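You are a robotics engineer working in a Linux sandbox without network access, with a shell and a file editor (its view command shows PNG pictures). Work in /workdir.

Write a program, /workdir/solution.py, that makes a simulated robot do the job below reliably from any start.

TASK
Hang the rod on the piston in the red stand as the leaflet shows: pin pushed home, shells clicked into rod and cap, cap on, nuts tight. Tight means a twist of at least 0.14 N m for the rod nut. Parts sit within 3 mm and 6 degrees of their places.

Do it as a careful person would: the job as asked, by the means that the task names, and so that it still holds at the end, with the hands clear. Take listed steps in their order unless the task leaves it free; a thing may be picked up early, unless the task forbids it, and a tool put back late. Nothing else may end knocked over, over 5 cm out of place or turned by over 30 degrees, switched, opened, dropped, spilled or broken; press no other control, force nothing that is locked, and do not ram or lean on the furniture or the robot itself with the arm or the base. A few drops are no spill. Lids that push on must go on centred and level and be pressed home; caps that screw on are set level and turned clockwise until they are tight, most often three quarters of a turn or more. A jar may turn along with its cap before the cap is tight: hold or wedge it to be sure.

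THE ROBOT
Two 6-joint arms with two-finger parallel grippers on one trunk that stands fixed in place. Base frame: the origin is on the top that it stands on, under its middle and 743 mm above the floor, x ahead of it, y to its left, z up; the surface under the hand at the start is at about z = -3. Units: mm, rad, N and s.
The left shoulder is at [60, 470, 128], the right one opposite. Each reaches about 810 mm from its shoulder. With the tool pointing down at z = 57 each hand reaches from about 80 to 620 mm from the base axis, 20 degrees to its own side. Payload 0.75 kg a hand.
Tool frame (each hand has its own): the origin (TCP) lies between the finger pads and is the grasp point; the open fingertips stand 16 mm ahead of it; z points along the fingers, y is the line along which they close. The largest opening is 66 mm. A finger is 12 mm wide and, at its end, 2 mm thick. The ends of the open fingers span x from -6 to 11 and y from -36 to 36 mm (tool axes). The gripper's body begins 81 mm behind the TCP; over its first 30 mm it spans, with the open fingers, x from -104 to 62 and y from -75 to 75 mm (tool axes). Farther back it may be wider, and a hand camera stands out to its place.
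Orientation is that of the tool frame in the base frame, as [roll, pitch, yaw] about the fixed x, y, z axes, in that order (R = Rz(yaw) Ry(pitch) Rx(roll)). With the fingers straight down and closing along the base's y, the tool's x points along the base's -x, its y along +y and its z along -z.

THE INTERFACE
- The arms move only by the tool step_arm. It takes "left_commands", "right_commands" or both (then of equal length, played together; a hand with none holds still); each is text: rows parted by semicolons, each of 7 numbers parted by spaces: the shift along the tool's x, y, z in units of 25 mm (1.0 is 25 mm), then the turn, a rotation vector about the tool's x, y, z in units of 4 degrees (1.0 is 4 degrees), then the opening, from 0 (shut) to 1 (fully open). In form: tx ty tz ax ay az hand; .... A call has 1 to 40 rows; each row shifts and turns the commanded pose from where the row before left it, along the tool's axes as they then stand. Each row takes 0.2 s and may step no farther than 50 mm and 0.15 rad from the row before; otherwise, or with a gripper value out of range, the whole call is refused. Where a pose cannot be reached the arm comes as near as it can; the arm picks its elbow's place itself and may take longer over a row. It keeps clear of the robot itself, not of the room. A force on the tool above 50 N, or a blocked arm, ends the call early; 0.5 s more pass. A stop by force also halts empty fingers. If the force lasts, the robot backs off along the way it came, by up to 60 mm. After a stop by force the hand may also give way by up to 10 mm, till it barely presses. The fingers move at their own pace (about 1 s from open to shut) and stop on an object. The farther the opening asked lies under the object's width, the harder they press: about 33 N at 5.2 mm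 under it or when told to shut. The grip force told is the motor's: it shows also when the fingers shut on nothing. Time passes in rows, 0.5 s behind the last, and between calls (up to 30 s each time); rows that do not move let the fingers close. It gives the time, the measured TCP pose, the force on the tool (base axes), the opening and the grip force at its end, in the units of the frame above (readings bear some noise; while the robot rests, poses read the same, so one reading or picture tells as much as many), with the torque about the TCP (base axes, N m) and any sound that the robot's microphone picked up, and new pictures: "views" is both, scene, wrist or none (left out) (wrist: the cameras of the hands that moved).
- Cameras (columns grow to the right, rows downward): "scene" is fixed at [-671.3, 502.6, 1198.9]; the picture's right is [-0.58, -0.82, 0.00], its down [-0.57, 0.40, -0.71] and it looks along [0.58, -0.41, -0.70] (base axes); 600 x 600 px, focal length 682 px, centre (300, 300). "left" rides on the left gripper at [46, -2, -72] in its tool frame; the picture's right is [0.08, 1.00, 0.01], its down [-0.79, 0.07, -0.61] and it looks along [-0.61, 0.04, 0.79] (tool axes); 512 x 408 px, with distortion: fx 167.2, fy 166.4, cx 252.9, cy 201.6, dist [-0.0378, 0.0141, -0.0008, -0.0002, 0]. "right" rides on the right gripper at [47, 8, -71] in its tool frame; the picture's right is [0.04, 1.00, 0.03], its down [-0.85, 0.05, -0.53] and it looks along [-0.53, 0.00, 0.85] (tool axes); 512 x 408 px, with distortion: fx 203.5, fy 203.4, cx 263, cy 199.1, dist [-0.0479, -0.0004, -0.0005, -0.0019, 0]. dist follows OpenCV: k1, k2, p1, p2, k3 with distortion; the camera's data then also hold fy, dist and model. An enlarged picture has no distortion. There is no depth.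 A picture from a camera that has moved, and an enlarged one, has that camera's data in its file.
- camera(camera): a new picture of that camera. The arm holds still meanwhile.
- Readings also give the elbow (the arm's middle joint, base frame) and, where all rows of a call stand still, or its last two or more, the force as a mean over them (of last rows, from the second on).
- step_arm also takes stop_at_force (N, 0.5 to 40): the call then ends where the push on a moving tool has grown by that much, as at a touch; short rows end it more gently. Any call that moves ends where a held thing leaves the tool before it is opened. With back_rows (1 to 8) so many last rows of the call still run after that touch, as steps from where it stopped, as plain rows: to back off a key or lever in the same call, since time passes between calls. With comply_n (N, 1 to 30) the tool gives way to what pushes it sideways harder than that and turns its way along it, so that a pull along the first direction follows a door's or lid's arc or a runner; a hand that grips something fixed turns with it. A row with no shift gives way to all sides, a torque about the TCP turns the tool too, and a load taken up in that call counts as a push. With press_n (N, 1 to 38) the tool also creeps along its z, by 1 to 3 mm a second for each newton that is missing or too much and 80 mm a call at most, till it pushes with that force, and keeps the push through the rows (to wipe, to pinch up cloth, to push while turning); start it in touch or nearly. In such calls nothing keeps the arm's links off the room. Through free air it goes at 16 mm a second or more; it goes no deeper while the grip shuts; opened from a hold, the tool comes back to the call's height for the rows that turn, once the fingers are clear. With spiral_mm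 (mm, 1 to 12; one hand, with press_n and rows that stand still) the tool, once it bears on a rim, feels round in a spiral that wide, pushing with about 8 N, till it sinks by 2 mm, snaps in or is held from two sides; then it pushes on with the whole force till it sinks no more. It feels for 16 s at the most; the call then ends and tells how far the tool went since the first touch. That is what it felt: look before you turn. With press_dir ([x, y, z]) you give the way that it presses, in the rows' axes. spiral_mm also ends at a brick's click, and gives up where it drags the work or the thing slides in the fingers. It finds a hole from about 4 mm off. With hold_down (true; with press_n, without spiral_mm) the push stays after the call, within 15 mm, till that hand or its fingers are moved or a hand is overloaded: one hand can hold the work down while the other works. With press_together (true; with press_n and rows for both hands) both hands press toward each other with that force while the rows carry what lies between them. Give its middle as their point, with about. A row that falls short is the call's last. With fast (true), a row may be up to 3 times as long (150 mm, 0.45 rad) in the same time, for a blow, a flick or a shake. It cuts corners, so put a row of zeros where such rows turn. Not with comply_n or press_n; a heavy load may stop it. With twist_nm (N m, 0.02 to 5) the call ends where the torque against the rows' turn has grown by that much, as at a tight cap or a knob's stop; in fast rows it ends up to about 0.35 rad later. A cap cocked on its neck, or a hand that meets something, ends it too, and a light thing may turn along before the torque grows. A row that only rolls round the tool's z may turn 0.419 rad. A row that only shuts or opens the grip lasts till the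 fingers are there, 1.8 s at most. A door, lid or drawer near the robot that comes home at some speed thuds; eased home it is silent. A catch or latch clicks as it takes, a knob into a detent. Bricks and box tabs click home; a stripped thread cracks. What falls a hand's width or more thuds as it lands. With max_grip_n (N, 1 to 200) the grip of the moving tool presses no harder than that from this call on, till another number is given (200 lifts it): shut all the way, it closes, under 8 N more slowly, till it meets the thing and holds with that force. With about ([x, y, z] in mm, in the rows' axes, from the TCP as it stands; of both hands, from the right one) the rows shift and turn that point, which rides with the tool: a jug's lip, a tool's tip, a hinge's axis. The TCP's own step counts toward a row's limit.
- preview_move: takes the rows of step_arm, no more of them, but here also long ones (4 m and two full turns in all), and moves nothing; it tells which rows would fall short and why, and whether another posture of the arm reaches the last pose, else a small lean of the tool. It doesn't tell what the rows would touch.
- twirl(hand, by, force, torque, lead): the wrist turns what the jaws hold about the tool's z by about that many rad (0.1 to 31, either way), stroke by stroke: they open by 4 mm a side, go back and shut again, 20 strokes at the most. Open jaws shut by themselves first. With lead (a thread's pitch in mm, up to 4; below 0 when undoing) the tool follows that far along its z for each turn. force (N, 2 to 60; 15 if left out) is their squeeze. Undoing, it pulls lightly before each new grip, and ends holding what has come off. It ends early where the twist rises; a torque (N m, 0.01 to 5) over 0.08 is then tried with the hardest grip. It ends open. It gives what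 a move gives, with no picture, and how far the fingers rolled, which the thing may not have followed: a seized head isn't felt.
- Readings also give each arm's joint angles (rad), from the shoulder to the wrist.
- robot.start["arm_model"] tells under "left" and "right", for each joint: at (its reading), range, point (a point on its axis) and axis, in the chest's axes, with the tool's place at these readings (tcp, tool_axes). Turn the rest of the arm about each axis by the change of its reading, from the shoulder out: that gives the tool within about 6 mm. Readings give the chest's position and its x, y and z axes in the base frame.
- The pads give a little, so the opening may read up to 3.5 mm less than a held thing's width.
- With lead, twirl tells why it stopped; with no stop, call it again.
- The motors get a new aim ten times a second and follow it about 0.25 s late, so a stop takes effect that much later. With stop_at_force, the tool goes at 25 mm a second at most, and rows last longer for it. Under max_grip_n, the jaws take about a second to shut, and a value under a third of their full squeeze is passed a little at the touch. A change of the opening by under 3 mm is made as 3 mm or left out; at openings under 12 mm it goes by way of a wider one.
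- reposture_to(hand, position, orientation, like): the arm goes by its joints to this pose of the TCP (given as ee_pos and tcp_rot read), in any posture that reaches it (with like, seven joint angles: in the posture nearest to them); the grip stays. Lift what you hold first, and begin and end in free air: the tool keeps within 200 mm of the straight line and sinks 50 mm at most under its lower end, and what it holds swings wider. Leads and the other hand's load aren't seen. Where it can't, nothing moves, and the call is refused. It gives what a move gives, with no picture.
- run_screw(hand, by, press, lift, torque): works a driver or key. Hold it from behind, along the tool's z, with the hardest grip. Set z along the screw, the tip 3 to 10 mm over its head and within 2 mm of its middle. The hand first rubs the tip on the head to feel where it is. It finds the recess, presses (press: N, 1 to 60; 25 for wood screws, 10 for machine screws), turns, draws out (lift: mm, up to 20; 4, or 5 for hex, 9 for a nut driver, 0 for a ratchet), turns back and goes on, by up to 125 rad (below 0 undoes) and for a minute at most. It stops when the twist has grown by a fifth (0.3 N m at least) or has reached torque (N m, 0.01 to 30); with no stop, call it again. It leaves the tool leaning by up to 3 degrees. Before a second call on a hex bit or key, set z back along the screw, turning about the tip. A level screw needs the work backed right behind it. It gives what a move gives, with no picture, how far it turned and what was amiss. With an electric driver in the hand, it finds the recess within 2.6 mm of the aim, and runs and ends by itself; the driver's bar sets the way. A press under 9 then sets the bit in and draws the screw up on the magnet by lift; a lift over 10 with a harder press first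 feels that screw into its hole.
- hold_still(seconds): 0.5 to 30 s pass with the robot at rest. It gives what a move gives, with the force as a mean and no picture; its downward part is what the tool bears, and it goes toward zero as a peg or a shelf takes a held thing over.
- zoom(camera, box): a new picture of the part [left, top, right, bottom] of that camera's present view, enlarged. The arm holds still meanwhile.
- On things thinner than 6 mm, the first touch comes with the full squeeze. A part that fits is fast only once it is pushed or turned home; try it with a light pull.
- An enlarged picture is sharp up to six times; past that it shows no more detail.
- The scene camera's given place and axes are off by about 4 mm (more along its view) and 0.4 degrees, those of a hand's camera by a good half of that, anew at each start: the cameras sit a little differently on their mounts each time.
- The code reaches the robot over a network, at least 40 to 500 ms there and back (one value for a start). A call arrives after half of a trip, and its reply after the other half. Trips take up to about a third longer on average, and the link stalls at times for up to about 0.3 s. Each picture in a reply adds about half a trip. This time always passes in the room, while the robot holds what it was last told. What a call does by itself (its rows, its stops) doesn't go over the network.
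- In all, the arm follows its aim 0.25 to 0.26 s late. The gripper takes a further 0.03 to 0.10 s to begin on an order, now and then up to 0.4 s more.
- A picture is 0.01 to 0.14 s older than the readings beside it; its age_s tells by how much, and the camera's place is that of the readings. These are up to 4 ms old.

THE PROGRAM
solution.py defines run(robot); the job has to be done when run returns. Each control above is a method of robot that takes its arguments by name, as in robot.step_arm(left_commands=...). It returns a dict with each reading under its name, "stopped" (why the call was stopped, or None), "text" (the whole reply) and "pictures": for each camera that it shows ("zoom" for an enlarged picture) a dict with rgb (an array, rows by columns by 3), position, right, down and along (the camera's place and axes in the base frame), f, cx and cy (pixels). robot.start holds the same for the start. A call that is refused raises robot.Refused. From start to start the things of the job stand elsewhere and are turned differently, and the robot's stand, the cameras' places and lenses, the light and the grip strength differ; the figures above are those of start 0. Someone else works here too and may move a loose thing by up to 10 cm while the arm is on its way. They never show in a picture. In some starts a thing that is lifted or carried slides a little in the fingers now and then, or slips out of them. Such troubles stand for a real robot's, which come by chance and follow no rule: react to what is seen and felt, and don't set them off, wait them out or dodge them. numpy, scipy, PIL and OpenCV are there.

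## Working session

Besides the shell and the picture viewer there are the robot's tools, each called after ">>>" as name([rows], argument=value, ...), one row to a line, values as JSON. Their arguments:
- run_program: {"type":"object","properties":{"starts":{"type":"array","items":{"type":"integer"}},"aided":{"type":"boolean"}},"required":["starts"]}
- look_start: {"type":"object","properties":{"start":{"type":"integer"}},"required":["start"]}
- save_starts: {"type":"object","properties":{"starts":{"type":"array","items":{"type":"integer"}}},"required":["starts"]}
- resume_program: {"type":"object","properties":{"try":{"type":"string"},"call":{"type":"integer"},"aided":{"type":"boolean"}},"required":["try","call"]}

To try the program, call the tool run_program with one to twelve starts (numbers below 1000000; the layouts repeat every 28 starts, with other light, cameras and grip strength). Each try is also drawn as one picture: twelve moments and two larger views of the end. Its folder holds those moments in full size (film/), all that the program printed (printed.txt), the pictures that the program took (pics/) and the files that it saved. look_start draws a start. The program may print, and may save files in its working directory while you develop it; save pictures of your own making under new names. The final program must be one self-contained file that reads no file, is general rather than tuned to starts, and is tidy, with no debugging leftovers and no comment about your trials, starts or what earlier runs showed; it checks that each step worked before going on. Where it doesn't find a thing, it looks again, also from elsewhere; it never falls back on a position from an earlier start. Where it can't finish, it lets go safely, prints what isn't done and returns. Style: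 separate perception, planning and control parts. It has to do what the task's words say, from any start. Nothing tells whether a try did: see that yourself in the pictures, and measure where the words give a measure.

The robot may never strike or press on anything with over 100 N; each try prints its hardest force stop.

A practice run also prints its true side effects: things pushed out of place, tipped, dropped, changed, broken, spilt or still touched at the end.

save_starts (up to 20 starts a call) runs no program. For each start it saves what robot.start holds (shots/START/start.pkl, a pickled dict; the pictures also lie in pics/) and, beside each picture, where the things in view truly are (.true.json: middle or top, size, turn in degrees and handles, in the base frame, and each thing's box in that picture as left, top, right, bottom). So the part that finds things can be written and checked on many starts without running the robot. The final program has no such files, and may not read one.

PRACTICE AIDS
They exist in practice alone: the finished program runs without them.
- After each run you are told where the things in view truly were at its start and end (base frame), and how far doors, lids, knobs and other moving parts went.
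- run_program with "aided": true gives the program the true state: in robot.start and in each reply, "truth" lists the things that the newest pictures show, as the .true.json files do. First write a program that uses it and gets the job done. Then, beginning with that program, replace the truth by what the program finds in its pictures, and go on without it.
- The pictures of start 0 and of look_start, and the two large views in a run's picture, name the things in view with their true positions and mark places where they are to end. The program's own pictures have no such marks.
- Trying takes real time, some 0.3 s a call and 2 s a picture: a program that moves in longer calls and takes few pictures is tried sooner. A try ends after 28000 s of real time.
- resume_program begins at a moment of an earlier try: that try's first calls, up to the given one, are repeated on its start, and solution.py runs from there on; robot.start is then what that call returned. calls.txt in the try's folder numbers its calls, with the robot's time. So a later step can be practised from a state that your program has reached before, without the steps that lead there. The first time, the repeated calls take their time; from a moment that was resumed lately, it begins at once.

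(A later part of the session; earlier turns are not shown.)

```bash
cd /workdir && cat src/13_parts.py src/20_kinematics.py src/21_calibration.py
```

```text
# Measures of a kit of size 1. Each part's x runs along the pin; z points from the piston to the nuts.
BORE_HEIGHT, BOSS_FACE = 41.9, 30.9
ROD_LENGTH, STUD_OFFSET, STUD_TOP = 124.5, 30.35, 157.6
PIN_HALF, PIN_RADIUS = 29.9, 9.45
SHELL_RADIUS, LUG_HEIGHT, CAP_HEIGHT = 22.8, 23.6, 30.7
NUT_HEIGHT, PLATE_HEIGHT = 12.1, 12.


def both_sides(solids):
    return [solid for side in (-1, 1) for solid in solids(side)]


def stand_solids():
    """The stand with the piston, from the bench up. The pin goes in along +x, up to the circlip."""
    bore = (0, BORE_HEIGHT)
    jaw = [(49.8, 91.7), (49.8, 109.5), (16.7, 109.5), (13.7, 106.5), (13.7, 97.6)]
    return [Prism(2, (1.4, 10.55), oblong(-54.7, 54.7, -74.6, 74.6)),
            Prism(2, (11.3, 22.8), arc(46.3), arc(38.9)),
            Prism(0, (BOSS_FACE, 32.25), arc(10.8, centre=bore), arc(7.55, centre=bore))] + both_sides(lambda s: [
                Prism(0, (11.7 * s, BOSS_FACE * s), mirrored([(20.85, 27.2), (20.85, 51.7), (11.05, 58.35)]),
                      arc(10.75, centre=bore)),
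                Prism(2, (27.2, 65.7), arc(37.9, 37.5 * s, 142.5 * s) + arc(33.7, 142.5 * s, 37.5 * s)),
                Prism(0, (-12, 12), [(s * y, z) for y, z in jaw]),
                Prism(2, (11.3, 109.5), oblong(-11.8, 11.8, 49.9 * s, 61.65 * s)),
                *[Prism(2, (13.4, 17.7), hexagon(5.05, (x, 63.7 * s))) for x in (-43.8, 43.8)]])


def rod_solids():
    """The rod, from the middle of its small end."""
    big_end = [(13.7, 90.8), (22.8, 96.3), (37.9, 108.5), (37.9, ROD_LENGTH)] + arc(22.85, 0, -90, (0, ROD_LENGTH))
    return [Prism(0, (-11.05, 11.05), arc(13.05), arc(10.6)),
            Prism(0, (-10.4, 10.4), mirrored(big_end)),
            Prism(0, (-3, 3), mirrored([(7.05, 11), (10.7, 90.8)]))] + both_sides(lambda s: [
                Prism(0, (-8.95, 8.95), [(7.05 * s, 11), (10 * s, 9), (13.7 * s, 90.8), (10.7 * s, 90.8)]),
                Prism(2, (ROD_LENGTH, 142.5), arc(3.8, centre=(0, STUD_OFFSET * s))),
                Prism(2, (142.5, 156.6), arc(3.8, centre=(0, STUD_OFFSET * s)))])


def pin_solids():
    return [Prism(0, (-28.95, 28.95), arc(PIN_RADIUS)), Prism(0, (-PIN_HALF, PIN_HALF), arc(8.47), arc(5.3))]


def shell_solids():
    """A shell, from the middle of its circle, open toward +z."""
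    return [Prism(0, (-9.5, 9.5), arc(SHELL_RADIUS, 0, -180) + arc(20.7, -180, 0))]


def cap_solids():
    """The cap, placed like a shell."""
    ring = mirrored([(11.1, -CAP_HEIGHT), (22.9, -20.5)] + arc(22.85, 0, -90))
    return [Prism(0, (-10.45, 10.45), ring)] + both_sides(lambda s: [
        Prism(2, (-LUG_HEIGHT, 0), mirrored([(10.35, 22.9 * s), (10.35, 35 * s), (6.9, 37.75 * s)]),
              arc(4.2, centre=(0, STUD_OFFSET * s)))])


def nut_solids():
    """A nut, from the underside of its flange, with two flats facing along x."""
    return [Prism(2, (0, 1.5), arc(7.55), arc(4.3)), Prism(2, (1.5, 11.4), hexagon(7.5), arc(4.3)),
            Prism(2, (11.4, NUT_HEIGHT), hexagon(6.9), arc(4.3))]


def box_solid(low, high):
    return Hull(corners(low, high))


def leaflet_solids():
    """The leaning sheet and its foot, from the middle of their common edge; the reader looks along +x."""
    return [Hull([(x + d, y, z) for x, z in ((0, 0), (147, 260)) for d in (0, 2) for y in (-206, 206)]),
            box_solid((0, -206, 0), (189, 206, 1))]


def finger_solid(side, width=0., margin=0.):
    """The front of a finger in the tool's frame."""
    outline = [(-1.6 - margin, 15.35 + margin, -0.15, 1.5), (8.5 + margin, 15.35 + margin, -0.15, 1.5),
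               (17 + margin, -28, 4.45, 21), (-17.9 - margin, -28, 4.45, 21)]
    return Hull([(x, side * (width / 2 + y), z) for x, z, inner, outer in outline
                 for y in (inner - margin / 2, outer + margin)])


TIP = np.array([3.45, 0, 15.35])
FINGERS = {side: Shape(finger_solid(side, margin=0.8),
                       Hull([(x, side * y, z) for x, z in ((-19, -28), (19, -28), (29, -44), (29, -75), (-28, -75),
                                                           (-28, -50)) for y in (4.5, 27)])) for side in (-1, 1)}
PALM = Shape(box_solid((-20, -77, -102), (20, 77, -73)), box_solid((-116, -23, -140), (13, 23, -94)),
             box_solid((-35, -35, -220), (35, 35, -133)))
HAND_CAMERA = Shape(box_solid((-10, -10, -20), (10, 30, -1)))
LINK = Shape(box_solid((-32, -32, -30), (32, 32, 330)))
MAST = Shape(Prism(2, (0, 500), arc(18)))
MAST_POSE = frame([-156, 0, 470], EY, [0, 0, 100])
MAST_FOOT = Shape(Prism(2, (0, 1), arc(55.3)), Prism(2, (1, 45), arc(50)), box_solid((-34, -34, 45), (34, 34, 64.5)),
                  Prism(2, (64.5, 85), arc(32)), box_solid((-22, -22, 91), (22, 22, 101.5)))


class Part:
    """A thing on the bench and where it was last known to be."""

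    def __init__(self, name, solids, weight=0., balance=(0, 0, 0), twins=()):
        self.name, self.solids = name, solids
        self.twins = [np.eye(4), *twins]  # turns after which it looks the same
        self.unit_load = weight, np.array(balance, float)
        self.T = None
        self.resize(1.)

    def resize(self, size):
        self.size, self.shape = size, Shape(*self.solids, size=size)
        self.weight, self.balance = self.unit_load[0] * size ** 3, self.unit_load[1] * size
        points = self.shape.edges[:, 0]
        self.outline = points[np.unique(np.round(points / 9), axis=0, return_index=True)[1]]

    def corners(self):
        return apply(self.T, self.shape.corners)

    def middle(self):
        return apply(self.T, self.shape.middle)

    def lying_spread(self, length, angle):
        """The doubt in its pose, along its own axes, when it can only have slid over the bench."""
        upright = np.abs(self.T[2, :3]) > 0.7
        return np.r_[np.where(upright, 0.5, length), np.where(upright, angle, 0.02)]


class Kit:
    """The parts of the job. They all come in one size."""

    def __init__(self):
        half_turn = [turn(2, np.pi)]
        self.size = 1.
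        self.stand = Part('stand', stand_solids(), twins=half_turn)
        self.rod = Part('rod', rod_solids(), 3.5, (0, 0, 78), half_turn)
        self.pin = Part('pin', pin_solids(), 0.9, twins=[turn(2, i * np.pi) @ turn(0, i // 2 * 15 * DEG)
                                                         for i in range(1, 48)])
        self.cap = Part('cap', cap_solids(), 1.6, (0, 0, -17), half_turn)
        self.shells = [Part('shell', shell_solids(), 0.2, (0, 0, -14), half_turn) for _ in range(2)]
        self.nuts = [Part('nut', nut_solids(), 0.1, (0, 0, 6), [turn(2, i * np.pi / 3) for i in range(1, 6)])
                     for _ in range(2)]
        self.loose = [self.rod, self.pin, self.cap, *self.shells, *self.nuts]

    def resize(self, size):
        self.size = size
        for part in [self.stand, *self.loose]:
            part.resize(size)

    def bore(self):
        return self.stand.T @ shift(EZ * BORE_HEIGHT * self.size)

    def big_end(self):
        """The big end's middle in the rod's frame."""
        return shift(EZ * ROD_LENGTH * self.size)

    def stud(self, side, height=STUD_TOP):
        """A place on a stud in the rod's frame."""
        return shift(np.array([0, side * STUD_OFFSET, height]) * self.size)
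# ======================================================================================
# PLANNING
# ======================================================================================

class Kinematics:
    """One arm as its motors know it. The left arm's angles are mirrored to match the right's."""

    FLANGE = np.array([[0, 0, 1], [0, 1, 0], [-1, 0, 0.]])

    def __init__(self, hand, start):
        model = start['arm_model'][hand]
        points = np.array(model['point'])
        self.hand = hand
        self.sign = np.array([-1, 1, 1, -1, 1, -1.]) if hand == 'left' else np.ones(6)
        self.shoulder = points[1] + start['chest position']
        upper = points[3] - points[1]
        self.upper = norm(upper)
        self.fore = norm(points[5] - points[3])
        self.reach = norm(model['tcp'] - points[5])
        heading = rot(2, model['at'][0] * self.sign[0])[:, 0]
        self.crank = np.arctan2(upper @ heading, upper[2]) - model['at'][1]
        self.low, self.high = np.delete(model['range'], 2, axis=0).T

    def chain(self, q):
        """The tool's pose, and a point on each joint's axis with that axis."""
        R1 = rot(2, q[0])
        elbow = self.shoulder + R1 @ rot(1, q[1] + self.crank)[:, 2] * self.upper
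        R3 = R1 @ rot(1, q[1] + q[2] - np.pi / 2)
        wrist = elbow + R3[:, 0] * self.fore
        R4 = R3 @ rot(0, q[3])
        R5 = R4 @ rot(1, q[4])
        T = pose(R5 @ rot(0, q[5]) @ self.FLANGE, wrist + R5[:, 0] * self.reach)
        points = np.array([self.shoulder, self.shoulder, elbow, wrist, wrist, wrist])
        return T, points, np.array([EZ, R1[:, 1], R1[:, 1], R3[:, 0], R4[:, 1], R5[:, 0]])

    def fk(self, q):
        return self.chain(q)[0]

    def jacobian(self, q, point=(0, 0, 0)):
        T, points, axes = self.chain(q)
        return np.vstack([np.cross(axes, apply(T, point) - points).T, axes.T])

    def gravity(self, q):
        """Rough torques (N m) of the arm's own weight."""
        T, points, axes = self.chain(q)
        links = ((0.79, points[1] + (points[2] - points[1]) * 0.87, 2),
                 (0.73, points[2] + (points[3] - points[2]) * 0.62, 3),
                 (0.95, points[3] + T[:3, 2] * 85 - T[:3, 0] * 8, 6))
        torque = np.zeros(6)
        for mass, centre, n in links:
            lever = (centre - points[:n]) * mass * 9.81e-3
            torque[:n] += lever[:, 0] * axes[:n, 1] - lever[:, 1] * axes[:n, 0]
        return torque

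    def ik(self, T, bend=1):
        """Joint angles for a tool pose, with the wrist bent down (1) or up (-1); None when too far."""
        w = T[:3, 3] - self.reach * T[:3, 2] - self.shoulder
        a, b, d = self.upper, self.fore, norm(w)
        if not 60 < d < a + b - 0.5:
            return None
        q1 = np.arctan2(w[1], w[0])
        q2 = (np.arctan2(np.hypot(w[0], w[1]), w[2]) - self.crank
              - np.arccos((a * a + d * d - b * b) / (2 * a * d)))
        q3 = np.arccos((d * d - a * a - b * b) / (2 * a * b)) + self.crank
        M = bend * (rot(2, q1) @ rot(1, q2 + q3 - np.pi / 2)).T @ T[:3, :3] @ self.FLANGE.T
        return np.array([q1, q2, q3, np.arctan2(M[1, 0], -M[2, 0]),
                         bend * np.arccos(np.clip(bend * M[0, 0], -1, 1)), np.arctan2(M[0, 1], M[0, 2])])

    def within_limits(self, q, margin=0.05):
        return q is not None and bool(np.all((q > self.low + margin) & (q < self.high - margin)))

    def read(self, reply):
        """Joint angles from a reply; the finer position reading sharpens the rounded angles."""
        q = np.delete(reply[self.hand + '_joint angles'], 2) * self.sign
        T, F = self.read_pose(reply), self.fk(q)
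        error = np.r_[T[:3, 3] - F[:3, 3], untwist(pose(T[:3, :3] @ F[:3, :3].T))[3:]]
        weight = np.repeat([0.012, 1], 3)
        A = np.vstack([self.jacobian(q) * weight[:, None], np.eye(6)])
        return q + np.linalg.lstsq(A, np.r_[error * weight, np.zeros(6)], rcond=None)[0]

    def read_pose(self, reply):
        R = Rotation.from_euler('xyz', reply[self.hand + '_tcp_rot']).as_matrix()
        return pose(R, reply[self.hand + '_ee_pos'])
class Calibration:
    """Where an arm's hand and camera truly are for given joint readings, learnt from pictures."""

    # Expected sizes of: joint offsets, joint gains, bending per N m, the camera's seat (shift, turn).
    SPREAD = np.r_[[0.015] * 3, [0.05] * 3, [0.003] * 6, [0.003] * 3, [0.01] * 3, [2.] * 3, [0.005] * 3]
    # Scatter of the joints that the model cannot explain.
    PLAY = np.array([0.0006, 0.0005, 0.0005, 0.001, 0.001, 0.001])

    def __init__(self, kinematics, seat):
        self.kin = kinematics
        self.told_seat = seat
        self.x, self.certainty = np.zeros(len(self.SPREAD)), np.eye(len(self.SPREAD))

    def error(self, q, x=None):
        p = (self.x if x is None else x) * self.SPREAD
        return p[:6] + p[6:12] * q + p[12:18] * self.kin.gravity(q)

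    def seat(self, x=None):
        """The camera's pose in the tool's frame."""
        return self.told_seat @ twist(((self.x if x is None else x) * self.SPREAD)[18:])

    def tool(self, q, x=None):
        return self.kin.fk(q + self.error(q, x))

    def reading(self, T, bend=1):
        """The joint readings at which the tool truly has this pose, or None."""
        true = self.kin.ik(T, bend)
        if not self.kin.within_limits(true, -0.1):
            return None
        q = true - self.error(true - self.x[:6] * self.SPREAD[:6])
        return q if self.kin.within_limits(q) else None

    def camera_misfit(self, q, camera, information):
        """The misfit, as a function of the unknowns, with a camera pose that was found on the bench."""
        axes = (self.kin.fk(q) @ self.told_seat)[:3, :3].T
        J = np.kron(np.eye(2), axes) @ self.kin.jacobian(q, self.told_seat[:3, 3]) * self.PLAY
        scatter = J @ J.T + 4 * np.linalg.inv(information.T @ information) + np.diag(np.repeat([0.1, 3e-4], 3) ** 2)
        weight = np.linalg.inv(np.linalg.cholesky(scatter))
        return lambda x, remap=np.asarray: weight @ untwist(inv(self.tool(q, x) @ self.seat(x)) @ remap(camera))

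    def fingertip_misfit(self, seen):
        """The misfit with the fingertips' place as seen in the camera's own axes."""
        return lambda x: (apply(self.seat(x), seen) - TIP) / 0.2

    def doubts(self, x):
        return self.certainty @ (x - self.x)

    def learn(self, misfit):
        """Takes in one observation, unless it is far from all that is known."""
        fit = least_squares(lambda x: np.r_[self.doubts(x), misfit(x)], self.x, method='lm', ftol=1e-4)
        if fit.cost < 40:
            self.x, self.certainty = fit.x, np.linalg.qr(fit.jac, mode='r')
        return fit.cost < 40


def tie_bench_to_arms(bench, sightings):
    """Shifts, turns and scales the bench map to suit both arms' kinematics, and calibrates them.

    sightings gives, for each calibration, its (joint readings, located view, information).
    """
    spread = np.array([10, 10, 10, 0.01, 0.01])
    misfits = {c: [c.camera_misfit(q, view.T, information) for q, view, information in rows]
               for c, rows in sightings.items()}

    def remap(g):
        dx, dy, dz, yaw, growth = g * spread
        origin = np.array([200, 0, bench.z])
        return lambda T: (pose(rot(2, yaw), origin + [dx, dy, dz])
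                          @ pose(T[:3, :3], (T[:3, 3] - origin) * (1 + growth)))

    def residuals(x):
        rows = [x[:5]]
        for c, own in zip(misfits, np.split(x[5:], len(misfits))):
            rows += [c.doubts(own)] + [misfit(own, remap(x[:5])) for misfit in misfits[c]]
        return np.concatenate(rows)

    start = np.concatenate([np.zeros(5)] + [c.x for c in misfits])
    start = least_squares(residuals, start, method='lm', ftol=1e-2).x
    g = least_squares(residuals, start, loss='soft_l1', f_scale=3, max_nfev=6).x[:5]
    for view in bench.views:
        view.T = remap(g)(view.T)
    bench.z += g[2] * spread[2]
    for c, rows in sightings.items():
        for q, view, information in rows:
            c.learn(c.camera_misfit(q, view.T, information))
```

```bash
cd /workdir && cat src/22_space.py src/23_grasps.py src/24_planner.py
```

```text
def block(T, low, high, radius=0.):
    """A box at pose T, widened by a radius round its own z."""
    middle = (np.array(low) + high) / 2
    return np.r_[inv(T @ shift(middle))[:3].ravel(), high - middle, radius]


def part_blocks(part):
    if part.name != 'leaflet':
        return [block(part.T, *box) for box in part.shape.boxes]
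    (top, half, height), depth = part.shape.boxes[0, 1], part.shape.high[0]
    sheet = part.T @ turn(1, np.arctan2(top, height))
    return [block(sheet, (-4, -half - 4, 0), (12, half + 4, np.hypot(top, height) + 4)),
            block(part.T, (top / 2, -half, 0), (depth, half, height / 2)),
            block(part.T, (top * 0.8, -half, 0), (depth, half, height * 0.8)), block(part.T, *part.shape.boxes[1])]


def robot_blocks(foot, shoulders):
    """The mast, whose foot has the given pose, and the arms' bases."""
    blocks = [block(foot, (0, 0, -20), (0, 0, 45), 50), block(foot, (-29, -29, 0), (29, 29, 65), 5),
              block(foot, (0, 0, 0), (0, 0, 102), 32), block(foot @ MAST_POSE, (0, 0, 0), (0, 0, 800), 18)]
    for x, y, _ in shoulders:
        at = shift([x, y, 0])
        blocks += [block(at, (-20, -7, 0), (12, 7, 84), 98), block(at, (0, 0, 0), (0, 0, 97), 92),
                   block(at, (0, 0, 0), (0, 0, 160), 55), block(at, (-200, -105, -20), (105, 105, 12))]
    return blocks


def block_distances(blocks, balls):
    """Clearance between each ball (x, y, z, radius) and each block."""
    frames = blocks[:, :12].reshape(-1, 4)
    d = np.abs(balls[:, :3] @ frames[:, :3].T + frames[:, 3]).reshape(len(balls), -1, 3) - blocks[:, 12:15]

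    def join(a, b):
        return np.where((a > 0) & (b > 0), np.sqrt(a * a + b * b), np.maximum(a, b))
    return join(join(d[..., 0], d[..., 1]) - blocks[:, 15], d[..., 2]) - balls[:, 3:]


def ball_clearance(a, b):
    return np.min(cdist(a[:, :3], b[:, :3]) - a[:, 3:] - b[:, 3], initial=1000)


def placed(T, balls):
    return np.column_stack([apply(T, balls[:, :3]), balls[:, 3]])


def finger_balls(width):
    """Points on the fingers' edges, in the tool's frame."""
    z = np.array([15.35, 8, 0, -9, -19, -30, -42, -55])
    xs = [np.interp(z, [-50, -34, 15.35], x) for x in ([-27, -20.5, -1.6], [0, 0, 3.5], [28.5, 19, 8.5])]
    inner, outer = 0.1 * (15.35 - z), np.interp(z, [-55, -33, 15.35], [27.5, 24, 1.5])
    lines = [(xs[0], inner), (xs[2], inner)] + [(x, outer) for x in xs]
    return np.vstack([np.column_stack([x, side * (width / 2 + y), z, (15.35 - z) / 25])
                      for side in (-1, 1) for x, y in lines])


def hand_balls(seat):
    """The gripper's rail, motor, camera bracket and camera, in the tool's frame."""
    return np.array([(x, y, -88, 20) for x in (-8, 8) for y in np.linspace(-64, 64, 7)]
                    + [(x, y, -99, 16) for x in (-26, 20) for y in (-35, 0, 35)]
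                    + [(-22, 0, -115, 31), (0, 0, -118, 30), (-55, 0, -122, 23)]
                    + [(x, y, z, 23) for x, z in ((-78, -121), (-100, -112)) for y in (-9, 9)]
                    + [(*apply(seat, [0, 0, -11]), 16)])


def link_balls(points, T):
    """The wrist, the forearm and the upper arm."""
    shoulder, elbow, wrist = points[1:4]
    runs = ((wrist + T[:3, 2] * 50, wrist, [42] * 3), (wrist * 0.85 + elbow * 0.15, elbow, [38, 38, 32, 32, 32, 36, 50]),
            (elbow * 0.85 + shoulder * 0.15, elbow * 0.4 + shoulder * 0.6, [40] * 4))
    return np.vstack([np.column_stack([np.linspace(a, b, len(radii)), radii]) for a, b, radii in runs])


class Space:
    """What one arm has to keep clear of.

    Only the fingers and the load may come up to the blocks that are there to be touched.
    """

    SWEEP = np.array([520, 520, 420, 220, 220, 120])  # mm that the hand moves per rad of each joint

    def __init__(self, arm, blocks, touched, balls):
        self.cal, self.kin, self.shunned = arm.cal, arm.kin, arm.shunned
        self.blocks, self.hard, self.balls = np.array(blocks + touched), len(blocks), balls
        self.guarded = np.array(robot_blocks(np.eye(4), [self.kin.shoulder]))
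        self.hand, self.fingers, self.tips = hand_balls(arm.cal.seat()), None, None

    def gripping(self, width, load=()):
        """This space for fingers at some width, with the points of a load in the tool's frame."""
        space = copy.copy(self)
        space.fingers = finger_balls(width)
        space.tips = np.vstack([space.fingers, np.pad(np.reshape(load, (-1, 3)), ((0, 0), (0, 1)))])
        return space

    def body(self, q, true=True):
        """Balls that cover the hand, the links, and the fingers with their load."""
        T, points, _ = self.kin.chain(q + self.cal.error(q) if true else q)
        return placed(T, self.hand), link_balls(points, T), placed(T, self.tips if true else self.fingers)

    def clearance(self, q):
        """The least room round the arm; the robot guards its own body by the uncorrected readings."""
        hand, links, tips = self.body(q)
        own = ball_clearance(np.vstack([hand, tips]), links[3:]) - 10
        return min(block_distances(self.blocks, np.vstack([hand, links[:-2]])).min(),
                   block_distances(self.blocks[:self.hard], tips).min(),
                   3 * block_distances(self.guarded, np.vstack(self.body(q, False)[::2])).min() - 6,
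                   ball_clearance(np.vstack([hand, links, tips]), self.balls), 3 * own)

    def strain(self, q):
        """Cost of a posture: near the joints' ends, with a straight wrist, stretched out or unlucky before."""
        room = np.minimum(q - self.kin.low, self.kin.high - q)
        return (np.sum(np.maximum(1 - room / 0.25, 0)) * 2 + np.interp(abs(q[4]), [0.2, 0.25, 0.45], [99, 3, 0])
                + max(0.9 - q[2], 0) * 3 + 0.15 * abs(q[3]) + 0.05 * abs(q[5]) + 0.2 * (q[4] < 0)
                + sum(3 * np.exp(-norm(q - bad) / 0.4) for bad in self.shunned))

    def least_strain(self, T):
        postures = (self.kin.ik(T, bend) for bend in (1, -1))
        return min((self.strain(q) for q in postures if self.kin.within_limits(q)), default=np.inf)

    def rate(self, poses):
        """Cost of passing through some tool poses in one posture, and the joints at the first."""
        best = np.inf, None
        for bend in (1, -1):
            joints = list(itertools.takewhile(lambda q: q is not None, (self.cal.reading(T, bend) for T in poses)))
            if len(joints) < len(poses) or np.abs(np.diff(joints, axis=0)).max(initial=0) > 0.8:
                continue
            cost = max(self.strain(q) for q in joints)
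            if cost < best[0]:
                room = min(self.clearance(q) for q in joints)
                cost += 6 * np.exp(-room / 5) + 0.5 * np.exp(-room / 25)
                if room > -4 and cost < best[0]:
                    best = cost, joints[0]
        return best

    def route(self, start, goal, margin=22):
        """Corners of a clear path through joint space; it needs less room close to its ends."""
        ends = [(q, self.clearance(q) - 3) for q in (start, goal)]

        def reach(a, b):
            """The farthest clear point on the way from a to b."""
            length, done, last = max(norm((b - a) * self.SWEEP), 1e-6), 0., a
            while True:
                q = b if done >= length else a + (b - a) * done / length
                spare = self.clearance(q) - min([margin] + [c + 0.1 * norm((q - e) * self.SWEEP) for e, c in ends])
                if spare < 0:
                    return last
                if q is b:
                    return b
                done, last = done + max(spare, 7), q if abs(q[4]) > 0.2 else last

        corners_ = self.connect(start, goal, reach)
        route = [start]
        while len(corners_) > 1:
            skip = next(i for i in range(len(corners_) - 1, 0, -1) if i == 1 or reach(corners_[0], corners_[i]) is corners_[i])
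            corners_ = corners_[skip:]
            route.append(corners_[0])
        return route

    def connect(self, start, goal, reach):
        """Grows a tree of clear moves from each end until the two meet."""
        if reach(start, goal) is goal:
            return [start, goal]
        random = np.random.default_rng(1)
        trees = [[start]], [[goal]]
        for attempt in range(240):
            near, far = trees[attempt % 2], trees[1 - attempt % 2]
            if attempt < 6:
                end = near[0][0]
                aim = self.cal.reading(shift(EZ * 50 * (1 + attempt // 2)) @ self.cal.tool(end), np.sign(end[4]))
            else:
                aim = start + (goal - start) * random.random() - np.array([0, 0.5, 0.1, 0, 0, 0]) * random.random()
                aim = aim + random.standard_normal(6) * (0.1 + attempt / 200)
            if not self.kin.within_limits(aim, 0.1) or abs(aim[4]) < 0.2:
                continue
            grown = []
            for tree in (near, far):
                branch = min(tree, key=lambda path: norm((path[-1] - aim) * self.SWEEP))
                aim = reach(branch[-1], aim)
                grown.append(branch + [aim])
                tree.append(grown[-1])
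            if grown[0][-1] is grown[1][-1]:
                path = grown[0] + grown[1][-2::-1]
                return path if path[0] is start else path[::-1]
        raise Failed(f'the {self.kin.hand} arm finds no clear way')


def eased(route):
    """Rows of joint angles along a route, slow at each corner."""
    rows = []
    for a, b in zip(route, route[1:]):
        count = int(max(norm((b - a) * Space.SWEEP) / 34, np.abs(b - a).max() / 0.1)) + 2
        t = np.linspace(0, 1, count + 1)[1:]
        rows += list(a + np.outer(0.35 * t + 0.65 * (1 - np.cos(np.pi * t)) / 2, b - a))
    return rows
Grasp = namedtuple('Grasp', 'T width cost')  # the tool's pose in the part's frame


def pinches(part, point, approach, closing, width, cost=0.):
    """The two grasps that put the fingertips at a point of a part, given for size 1."""
    return [Grasp(frame(approach, side * closing, np.array(point) * part.size) @ shift(-TIP), width * part.size, cost)
            for side in (1, -1)]


def all_round(part, grasps):
    """The grasps, on every side on which the part is the same."""
    return [grasp._replace(T=twin @ grasp.T) for grasp in grasps for twin in part.twins]


def leaning(axis, degrees):
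    """Straight down, but turned about an axis."""
    return rot(axis, degrees * DEG) @ -EZ


def fitting_grasps(part):
    """Grasps with which a part can be put in its place."""
    if part.name == 'rod':
        groups = [pinches(part, (0, 0, 94), leaning(0, lean), EX, 20.8, lean / 40) for lean in (0, 15, 30)]
    elif part.name == 'pin':
        groups = [pinches(part, 4 * leaning(1, -lean) - 9 * EX, leaning(1, -lean), EY, 2 * PIN_RADIUS, lean / 60)
                  for lean in (0, 10, 20, 30)]
    elif part.name == 'shell':
        groups = [pinches(part, 22.2 * leaning(0, lean), leaning(0, lean), EX, 19, lean / 10) for lean in (0, 15, 30)]
    elif part.name == 'cap':
        groups = [pinches(part, -24 * EZ, -leaning(0, lean), EX, 20.9, lean / 30) for lean in (0, 20)]
    else:
        groups = [[Grasp(frame(-EZ, EX, (NUT_HEIGHT * part.size - 6 + TIP[2]) * EZ), 13 * part.size, 0.)]]
    return sum(groups, [])


def lifting_grasps(part):
    """Further grasps, good for passing a part to the other hand or for putting it down anew."""
    groups = []
    if part.name == 'rod':
        groups = [pinches(part, (-3, 0, 72), leaning(1, 90 + lean), EY, 25.7, abs(lean) / 30) for lean in (0, 20, -15)]
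    elif part.name == 'pin':
        groups = [pinches(part, 4 * leaning(1, lean) + 9 * EX, leaning(1, lean), EY, 2 * PIN_RADIUS) for lean in (15, 30)]
    elif part.name == 'cap':
        groups = [pinches(part, (0, 27, -17), leaning(0, lean), EX, 20.7, abs(lean) / 60) for lean in (0, -20, -40, 20)]
    return sum(groups, [])


def backed(T, distance):
    """A tool pose drawn back along the fingers."""
    return T @ shift(-distance * EZ)
Goal = namedtuple('Goal', 'T way bases')  # a part's place, the shift to where the way in begins, neighbours
Move = namedtuple('Move', 'cost arm grasp T q')  # T: the part's pose; q: the joints where the move begins


def cheapest(moves, count=1):
    return sorted((move for move in moves if move.q is not None), key=lambda move: move.cost)[:count]


def total(moves):
    return sum(move.cost for move in moves) if moves else np.inf


class Planner:
    """Chooses hands and grasps. A plan is a list of moves; it is empty when there is no way."""

    STANDOFF = 60  # mm from which a hand comes straight at a part
    GAP = 6  # mm between each open finger and the part

    def __init__(self, cell):
        self.cell = cell
        self.random = np.random.default_rng(2)

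    def takes(self, arm, part, grasps):
        """The ways to pick a part up, best first."""
        space, moves = self.cell.space(arm, [part], alone=True), []
        for grasp in grasps:
            T = part.T @ grasp.T
            if T[2, 2] < -0.5:
                poses = [backed(T, distance) for distance in (self.STANDOFF, 15, 0)]
                cost, q = space.gripping(grasp.width + 2 * self.GAP).rate(poses)
                moves.append(Move(cost + grasp.cost + 3 * abs(T[2, 1]), arm, grasp, part.T, q))
        return cheapest(moves, None)

    def puts(self, arm, part, grasps, goal):
        """For each grasp the best way to bring a part to its goal, best first."""
        space, moves = self.cell.space(arm, [part, *goal.bases], alone=True), []
        for grasp in grasps:
            loaded = space.gripping(grasp.width + self.GAP, apply(inv(grasp.T), part.outline))
            options = []
            for T in (goal.T @ twin for twin in part.twins):
                tool = T @ grasp.T
                if tool[2, 2] < 0:
                    cost, q = loaded.rate([shift(goal.way) @ tool, shift(goal.way / 2) @ tool, tool, backed(tool, 25)])
                    options.append(Move(cost + grasp.cost, arm, grasp, T, q))
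            moves += [best._replace(grasp=grasp._replace(T=twin @ grasp.T), T=best.T @ inv(twin))
                      for best in cheapest(options) for twin in part.twins]
        return cheapest(moves, None)

    def poke(self, poses, way, width, touching):
        """The best way for either hand to press with its fingertips in one of some (cost, tool pose)."""
        moves = []
        for arm in self.cell.arms:
            space = self.cell.space(arm, touching, alone=True).gripping(width)
            for extra, T in poses:
                cost, q = space.rate([backed(shift(way) @ T, 15), shift(way) @ T, T])
                moves.append(Move(cost + extra + 0.002 * gap(arm.pose(), T)[0], arm, None, T, q))
        return cheapest(moves)

    def direct(self, part, grasps, goal):
        """The best (take, put) for one hand alone."""
        plans = []
        for arm in self.cell.arms:
            puts = self.puts(arm, part, grasps, goal)
            plans += [[take, put] for take in self.takes(arm, part, [put.grasp for put in puts])
                      for put in puts if put.grasp is take.grasp]
        return min(plans, key=total, default=[])

    def passed(self, part, goal):
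        """The best (take, give, receive, put) with a pass from hand to hand."""
        pairs = []
        for giver, taker in itertools.permutations(self.cell.arms):
            takes = self.takes(giver, part, all_round(part, lifting_grasps(part)))[:12]
            puts = self.puts(taker, part, fitting_grasps(part), goal) if takes else []
            for take, put in itertools.product(takes, puts[::len(puts) // 100 * 2 + 1]):
                room = self.room_between(take, put)
                if room > 4:
                    pairs.append((take.cost + put.cost + 6 * np.exp(-room / 5), take, put))
        pairs.sort(key=lambda pair: pair[0])
        meetings = ((take, self.meeting(part, take, put), put) for _, take, put in pairs[:40])
        return min(itertools.islice(([take, *meeting, put] for take, meeting, put in meetings if meeting), 8),
                   key=total, default=[])

    def room_between(self, *moves):
        """Clearance between two hands on one part."""
        return ball_clearance(*[placed(m.grasp.T, np.vstack([hand_balls(m.arm.cal.seat()),
                                                             finger_balls(m.grasp.width + self.GAP)])) for m in moves])

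    def meeting(self, part, give, receive):
        """Where two hands with their grasps on a part can best meet: (give, receive)."""
        spaces = [self.cell.space(m.arm, alone=True, without=part).gripping(
            m.grasp.width + 2 * self.GAP, apply(inv(m.grasp.T), part.outline)) for m in (give, receive)]
        directions = [m.grasp.T[:3, 2] for m in (give, receive)]
        options = []
        for _ in range(300):
            place = self.random.uniform((120, -200, 110), (450, 200, 330))
            wanted = [unit(unit(place - m.arm.kin.shoulder) - 0.8 * EZ + 0.5 * self.random.standard_normal(3))
                      for m in (give, receive)]
            spin = self.random.standard_normal(3)
            T = pose(Rotation.align_vectors([*wanted, spin], [*directions, EX], [1, 1, 0.05])[0].as_matrix(), place)
            T = T @ shift(-part.shape.middle)
            options.append((sum(s.least_strain(T @ m.grasp.T) for s, m in zip(spaces, (give, receive)))
                            + place[2] / 200, T))
        for cost, T in sorted(options, key=lambda option: option[0])[:40]:
            rated = [s.rate([backed(T @ m.grasp.T, d) for d in order])
                     for s, m, order in zip(spaces, (give, receive), ((0, self.STANDOFF), (self.STANDOFF, 0)))]
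            if all(q is not None and s.clearance(q) > 25 for s, (_, q) in zip(spaces, rated)):
                links = [s.body(q)[1] for s, (_, q) in zip(spaces, rated)]
                if ball_clearance(*links) > 60:
                    return [m._replace(cost=cost / 2, T=T, q=q) for m, (_, q) in zip((give, receive), rated)]
        return []
```

```bash
cd /workdir && cat src/30_arm.py src/31_hand.py src/32_cell.py
```

```text
# ======================================================================================
# CONTROL
# ======================================================================================

class Link:
    """The line to the robot, with its latest readings."""

    def __init__(self, robot):
        self.robot = robot
        self.readings = robot.start
        self.clicks = 0

    def call(self, name, **arguments):
        try:
            reply = getattr(self.robot, name)(**arguments)
        except self.robot.Refused as refusal:
            raise Failed(f'the robot refused {name}: {refusal}') from refusal
        self.readings = {**self.readings, **reply}
        self.clicks += any(sound in str(reply.get('heard')) for sound in ('click', 'snap'))
        return reply


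class Servo:
    """Drives one arm's soft joints, making up for their sag and friction."""

    STIFFNESS = np.array([84, 250, 250, 52, 90, 20.])  # N m per rad
    JITTER = np.array([1, 1.5, 2.5, 2, 2.5, 2]) * 1e-3

    def __init__(self, link, hand):
        self.link, self.hand = link, hand
        self.kin = Kinematics(hand, link.readings)
        self.load = (0., np.zeros(3))  # weight in N, and where it acts in the tool's frame
        self.opening = 1.
        self.command = self.q - self.sag(self.q)
        self.trust = 0.
        self.shunned = []  # postures in which something went wrong

    @property
    def q(self):
        return self.kin.read(self.link.readings)

    @property
    def width(self):
        return self.link.readings[self.hand + '_width']

    def give(self, q, force, point, torque=(0, 0, 0)):
        """How far the joints yield to a force at a point of the tool."""
        return self.kin.jacobian(q, point).T @ np.r_[np.asarray(force) / 1000, torque] / self.STIFFNESS

    def sag(self, q):
        weight, point = self.load
        return self.kin.gravity(q) * [0, 0.0023, 0.0023, 0, 0, 0] + self.give(q, -weight * EZ, point)

    def friction(self, q):
        """How far each joint trails its aim."""
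        return (np.array([4.5, 2.5, 3, 3, 3, 3]) + np.abs(self.kin.gravity(q)) * [0, 1.25, 1.25, 0, 0, 0]) * 1e-3

    def commands(self, path):
        """The commands under which the joints pass through these readings."""
        moves = np.diff([self.q, *path], axis=0)
        return [q - self.sag(q) + np.sign(move) * (self.friction(q) - self.JITTER * np.exp(-abs(move) / self.JITTER))
                for q, move in zip(path, moves)]

    def rows(self, commands):
        """The commands as (row, command) pairs, with long steps split up."""
        rows, last, before = [], self.command, self.kin.fk(self.command)
        for command in commands:
            length, angle = gap(before, self.kin.fk(command))
            for q in np.linspace(last, command, int(max(length / 45, angle / 0.14)) + 2)[1:]:
                step = untwist(inv(before) @ self.kin.fk(q)) / np.repeat([25, 4 * DEG], 3)
                rows.append((' '.join(f'{v:.5f}' for v in (*step, self.opening)), q))
                last, before = q, self.kin.fk(q)
        return rows

    def send(self, commands, rest=1, **options):
        """Plays commands, then rests for some rows."""
        rows = self.rows(list(commands) + [commands[-1] if len(commands) else self.command] * rest)
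        for i in range(0, len(rows), 40):
            text = '; '.join(row for row, _ in rows[i:i + 40])
            self.link.call('step_arm', **{self.hand + '_commands': text}, **options)
            self.command = rows[i:i + 40][-1][1]
            self.check()

    def check(self):
        """Fails if the last move ended early."""
        reply = self.link.readings
        if reply['stopped'] or 'out of reach' in reply['text']:
            self.resume()
            raise Failed(f"the {self.hand} arm stopped: {reply['stopped'] or 'out of reach'}")

    def resume(self):
        """Goes on from where the arm is, after a move that the robot ended by itself."""
        self.command, self.trust = self.q - self.sag(self.q), 0.

    def follow(self, path, rest=1):
        """Moves through free air, and learns from where the arm ends up what it was really told."""
        self.send(self.commands(path), rest)
        self.command = self.command + (self.q - path[-1]) * (1 - self.trust)
        self.trust = 0.4

    def traverse(self, path):
        """Follows a long path; past a straight wrist the arm has to be sent by its joints."""
        for index, (straight, rows) in enumerate(itertools.groupby(path, key=lambda q: abs(q[4]) < 0.15)):
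            rows = list(rows)
            if index and not straight:
                command = rows[0] - self.sag(rows[0])
                T = self.kin.fk(command)
                self.link.call('reposture_to', hand=self.hand, position=T[:3, 3].tolist(),
                               orientation=Rotation.from_matrix(T[:3, :3]).as_euler('xyz').tolist(),
                               like=np.insert(command * self.kin.sign, 2, 0).tolist())
                self.command, self.trust = command, 0.
                self.check()
            if not straight:
                self.follow(rows)
class Arm(Servo):
    """An arm that moves its tool to true poses, and what it holds."""

    def __init__(self, link, hand):
        super().__init__(link, hand)
        self.lens = View(link.readings['pictures'][hand])
        self.cal = Calibration(self.kin, inv(self.kin.fk(self.q)) @ self.lens.told)
        self.home = np.array([0, -0.35, 1.45, 0, 1.85, 0])
        self.held, self.hold = None, None  # the part in the fingers, and its pose in the tool's frame

    def pose(self):
        return self.cal.tool(self.q)

    def camera(self):
        return self.pose() @ self.cal.seat()

    def line(self, T, step):
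        """Joint readings along the straight way to a pose, in steps of so many mm."""
        start, bend = self.pose(), np.sign(self.q[4] + self.cal.error(self.q)[4])
        length, angle = gap(start, T)
        count = int(max(length, angle * 150) / step) + 1
        path = [self.cal.reading(between(start, T, (i + 1) / count), bend) for i in range(count)]
        if any(q is None for q in path) or np.abs(np.diff([self.q, *path], axis=0)).max() > 0.6:
            raise Failed(f'the {self.hand} arm cannot move straight there')
        return path

    def slide(self, T, step=8):
        self.follow(self.line(T, step))

    def settle(self, T, point=TIP, loose=EZ, tolerance=0.35, tries=9):
        """Nudges the arm until a point of the tool is where pose T has it; the loose direction matters less."""
        for attempt in range(tries):
            now = self.pose()
            error, angle = apply(T, point) - apply(now, point), gap(now, T)[1]
            if max(norm(error - 0.6 * loose * (error @ loose)) / tolerance, angle / 0.01) < 1 + attempt / 8:
                return
            move = np.zeros(6) if angle < 0.008 else self.line(T, 1000)[-1] - self.q
            move[3:] *= abs(move[3:]) > 0.003
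            J = self.kin.jacobian(self.q + self.cal.error(self.q), point)[:3]
            move[:3] = np.linalg.solve(J[:, :3], error - J[:, 3:] @ move[3:])
            move[:3] *= abs(move[:3]) * norm(J[:, :3].T) > tolerance / 2
            self.follow([self.q + move], rest=0)

    def push(self, T, direction, force, point=TIP, step=3., done=lambda: False):
        """Feeds the tool along a direction toward pose T, as long as this force brings it on.

        Returns how many mm are still missing. The arm is left pressing.
        """
        def missing():
            return (apply(T, point) - apply(self.pose(), point)) @ direction

        effort, stalls = 0., 0
        for _ in range(60):
            before = missing()
            if before < 0.4 or done():
                break
            advance = min(before, step if effort == 0 else 2.)
            aim = shift((advance - before) * direction) @ T
            aim = between(aim, shift(advance * direction) @ self.pose(), 0.5 if effort else 0.2)
            lead = self.give(self.q, direction, point)
            softness = direction @ self.kin.jacobian(self.q, point)[:3] @ lead
            commands = self.commands(self.line(aim, 2.1))
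            self.send([c + effort * lead for c in commands], rest=int(effort > 0))
            gained = before - missing()
            if gained > advance + 1.5:
                effort = max(effort - (gained - advance) / softness / 2, 0)
            elif gained < 0.4 * advance:
                stalls += effort >= force and gained < 0.3
                if stalls == 2:
                    break
                effort = min(1.4 * effort + 1.5, force)
        return missing()

    def relax(self):
        """Stops pressing."""
        self.send(np.linspace(self.command, self.q - self.sag(self.q), 4)[1:])

    def set_fingers(self, width):
        opening = float(np.clip(width / MAX_WIDTH, 0, 1))
        if opening != self.opening:
            self.opening = opening
            self.send([], rest=3)

    def carry(self, part, hold=None):
        """Notes what the fingers hold, if anything, and how."""
        self.held, self.hold = part, hold
        self.load = (0., np.zeros(3)) if part is None else (part.weight, apply(hold, part.balance))
class Cell:
    """The robot and what it knows of its workplace: it looks, and it moves clear of things."""

    # Poses from which the hands' cameras survey the bench: bearing toward the other arm, distance from
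    # the shoulder, and the tool's lean outward, lean to the side and roll.
    SURVEY = ((15, 270, 0, 0, 0), (45, 330, 0, -15, 0), (72, 400, 8, 0, 0), (55, 400, 12, 20, 90),
              (35, 400, 18, -20, -90), (60, 330, 25, 0, 130), (65, 220, -8, 10, -45))
    SAFE_HEIGHT = 335

    def __init__(self, robot):
        self.link = Link(robot)
        self.arms = [Arm(self.link, hand) for hand in HANDS]
        self.scene = View(robot.start['pictures']['scene'])
        self.bench, self.kit = Bench(), Kit()
        self.furniture = []
        self.foot = np.eye(4)  # the pose of the mast's foot

    def other(self, arm):
        return self.arms[arm is self.arms[0]]

    def things(self):
        """All that is known to stand on the bench or to be in a hand."""
        for arm in self.arms:
            if arm.held:
                arm.held.T = arm.pose() @ arm.hold
        return [p for p in (self.kit.stand, *self.kit.loose, *self.furniture) if p.T is not None]

    def space(self, arm, touching=(), alone=False, without=None):
        """The arm's surroundings; alone takes the other arm to be at home."""
        other = self.other(arm)
        things = [p for p in self.things() if p not in (arm.held, without)]
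        top = [block(np.eye(4), (-900, -1500, -100), (1500, 1500, self.bench.z))]
        hard = robot_blocks(self.foot, [a.kin.shoulder for a in self.arms]) + ([] if touching else top)
        hard += [b for p in things if p not in touching for b in part_blocks(p)]
        touched = top + [b for p in things if p in touching for b in part_blocks(p)]
        balls = Space(other, [], [], None).gripping(other.width).body(other.home if alone else other.q)
        load = apply(arm.hold, arm.held.outline) if arm.held else ()
        return Space(arm, hard, touched, np.vstack(balls)).gripping(arm.width, load)

    def travel(self, arm, q):
        """Takes an arm to some joint readings; an empty arm that is in the way goes home first."""
        other = self.other(arm)
        if not other.held and norm(other.q - other.home) > 0.1 and q is not arm.home:
            if ball_clearance(np.vstack(self.space(arm).body(q)), self.space(arm).balls) < 70:
                self.travel(other, other.home)
        if norm(q - arm.q) > 0.01:
            arm.traverse(eased(self.space(arm).route(arm.q, q)))

    def blockers(self, looker, *posture):
        """The bodies that may stand in a camera's way, as (shape, pose); posture is the looker's joints and width."""
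        bodies = [(p.shape, p.T) for p in self.things()] + [(MAST, self.foot @ MAST_POSE), (MAST_FOOT, self.foot)]
        for arm in self.arms:
            q, width = posture if posture and arm is looker else (arm.q, arm.width)
            T, points, axes = arm.kin.chain(q + arm.cal.error(q))
            bodies += [(FINGERS[side], T @ shift(side * width / 2 * EY)) for side in (-1, 1)]
            bodies += [(LINK, frame(points[i + 1] - points[i], axes[1], points[i])) for i in (1, 2)]
            if arm is not looker:
                bodies += [(PALM, T), (HAND_CAMERA, arm.camera())]
        return bodies

    def aimed(self, arm, T=None):
        """The whole view of a hand's camera, or of the scene camera, without a new picture."""
        view = copy.copy(arm.lens if arm else self.scene)
        view.T = T if T is not None else arm.camera() if arm else self.scene.T
        return view

    def picture(self, arm, points=None):
        """A new view from a hand's camera, or from the scene camera, enlarged round some points."""
        camera, whole = arm.hand if arm else 'scene', self.aimed(arm)
        if points is None:
            view = View(self.link.call('camera', camera=camera)['pictures'][camera], whole.T)
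        else:
            view = View(self.link.call('zoom', camera=camera, box=whole.box(points))['pictures']['zoom'], whole.T)
        view.blockers = self.blockers(arm)
        return view

    def pictures(self, points, arms):
        """Enlarged views of some points from these hands' cameras and from the scene camera."""
        middle = points.mean(0)
        return [self.picture(arm, points + 8 * unit(points - middle)) for arm in (*filter(None, arms), None)
                if arm is arms[0] or self.aimed(arm).holds(self.aimed(arm).project(middle))]

    def take_bearings(self, arm):
        """Improves an arm's calibration by what its camera sees of the bench."""
        view = self.picture(arm)
        information = self.bench.locate(view, 12)
        if information is not None:
            arm.cal.learn(arm.cal.camera_misfit(arm.q, view.T, information))

    def rise(self, arm):
        """Lifts a hand straight up to where nothing on the bench can be in its way."""
        T = arm.pose()
        for lean in np.arange(0, 60, 10) * DEG:
            heading = rot(2, arm.q[0])
            up = pose(heading @ rot(1, -lean) @ heading.T @ T[:3, :3], [*T[:2, 3], max(T[2, 3], self.SAFE_HEIGHT)])
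            if arm.cal.reading(up) is not None:
                return arm.follow(eased([arm.q, arm.cal.reading(up)]))
        raise Failed(f'the {arm.hand} arm cannot rise')

    def find_fingertips(self, arm):
        """Learns how the camera sits on the hand from where it sees the fingers."""
        sights = []
        for width in (25, 45, MAX_WIDTH):
            arm.set_fingers(width)
            view = self.picture(arm, apply(arm.pose(), corners((-15, -width / 2 - 14, 0), (15, width / 2 + 14, 20))))
            view.T, view.blockers = arm.cal.seat(), []
            sights.append((Shape(*[finger_solid(side, arm.width) for side in (-1, 1)]), [view]))
        tip = TIP
        for doubt in (2.5, 0.7):
            fits = [Fit(*sight, shift(tip - TIP), [doubt] * 3 + [0.004] * 3, 0.05, TIP) for sight in sights]
            tip = np.median([apply(fit.T, TIP) for fit in fits], axis=0)
        if np.median([fit.score for fit in fits]) > 0.2:
            arm.cal.learn(arm.cal.fingertip_misfit(apply(inv(arm.cal.seat()), tip)))

    def survey_poses(self, arm):
        inward = -np.sign(arm.kin.shoulder[1])
        for bearing, distance, lean, side, roll in self.SURVEY:
            heading = rot(2, inward * bearing * DEG)
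            R = heading @ rot(1, np.pi - lean * DEG) @ rot(0, inward * side * DEG) @ rot(2, inward * roll * DEG)
            q = arm.kin.ik(pose(R, [*(arm.kin.shoulder + distance * heading[:, 0])[:2], self.SAFE_HEIGHT + 10]))
            if arm.kin.within_limits(q):
                yield q

    def survey(self, arm):
        """Shows the bench to a hand's camera from several poses. Returns (joints, view, information) for each."""
        rough, sightings = copy.copy(arm.cal), []
        for i, q in enumerate(self.survey_poses(arm)):
            arm.follow(eased([arm.q, q]))
            if i == 1:
                self.find_fingertips(arm)
            view = self.picture(arm)
            view.T = rough.tool(arm.q) @ rough.seat()
            information = self.bench.locate(view, 50 if sightings else 100)
            if information is not None and rough.learn(rough.camera_misfit(arm.q, view.T, information / 5)):
                sightings.append((arm.q, view, information))
                self.bench.views.append(view)
        arm.follow(eased([arm.q, arm.home]))
        if len(sightings) < 3:
            raise Failed(f'the {arm.hand} camera does not find itself on the bench')
        return sightings

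    def calibrate(self):
        """Maps the bench and learns the arms' errors on it."""
        for arm in self.arms:
            self.rise(arm)
            arm.follow(eased([arm.q, arm.home + [0.5 * np.sign(arm.kin.shoulder[1]), 0, 0, 0, 0, 0]]))
        self.bench.z = -5.
        for x, y in itertools.product((90, 370), (-370, -70, 230)):
            self.bench.views.append(self.picture(None, corners((x - 140, y - 150, 0), (x + 140, y + 150, 0))))
        tiles = len(self.bench.views)
        self.bench.redraw()
        sightings = {arm.cal: self.survey(arm) for arm in self.arms}
        for _ in range(2):
            self.bench.adjust(tiles)
        tie_bench_to_arms(self.bench, sightings)
        self.bench.redraw()
        self.scene.T = self.bench.views[0].T
        self.find_mast()

    def find_mast(self):
        for doubt in (6, 2):
            self.foot = Fit(MAST_FOOT, self.bench.views, self.foot, [doubt, doubt, doubt / 2, 0.001, 0.001, 0.005], 0.5).T

    def viewpoints(self, arm, point, distance, elevation, space):
        """Reachable (cost, joints) from which a hand's camera faces a point, best across the scene camera's view."""
        random = np.random.default_rng(int(self.link.readings['t']))
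        aim = inv(arm.cal.seat() @ frame(arm.cal.seat()[2, :3] - 0.17 * arm.cal.seat()[0, :3], EY))
        across = unit(np.cross(EZ, self.scene.T[:3, 3] - point))
        options = []
        for _ in range(900):
            higher, further = random.normal(0, 0.25), random.uniform(1, 1.8)
            direction = rot(2, random.uniform(-np.pi, np.pi)) @ rot(1, -elevation - higher)[:, 0]
            T = frame(-direction, random.standard_normal(3), point + direction * distance * further) @ aim
            options.append((2 * abs(higher) + 1.5 * further - 1.5 * abs(direction @ across) + space.least_strain(T), T))
        for cost, T in sorted(options, key=lambda option: option[0])[:120]:
            q = space.rate([T])[1]
            if q is not None and space.clearance(q) > 22:
                yield cost + 0.05 * np.abs(q - arm.q).sum(), q

    def face(self, arm, parts, point, distance=150, elevation=0.6, avoid=()):
        """Brings a hand's camera to where it sees some parts well, and tells whether it could.

        It keeps out of the way of the other hand, which is going to take the poses to avoid.
        """
        other, space = self.other(arm), self.space(arm).gripping(MAX_WIDTH)
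        for q in (other.cal.reading(T, np.sign(other.q[4])) for T in avoid):
            space.balls = space.balls if q is None else np.vstack([space.balls, *self.space(other).body(q)])
        options = []
        for cost, q in itertools.islice(self.viewpoints(arm, point, distance, elevation, space), 12):
            view = self.aimed(arm, arm.cal.tool(q) @ arm.cal.seat())
            view.blockers = self.blockers(arm, q, MAX_WIDTH)
            for part in parts:
                seen = apply(part.T, part.shape.seen(view, part.T, 2000)[0])
                cost -= 3 / len(parts) * np.log(1 + np.sum(norm(seen - point) < distance / 3))
            options.append((cost, q))
        if options:
            self.travel(arm, min(options, key=lambda option: option[0])[1])
            arm.set_fingers(MAX_WIDTH)
            self.take_bearings(arm)
        return bool(options)
```

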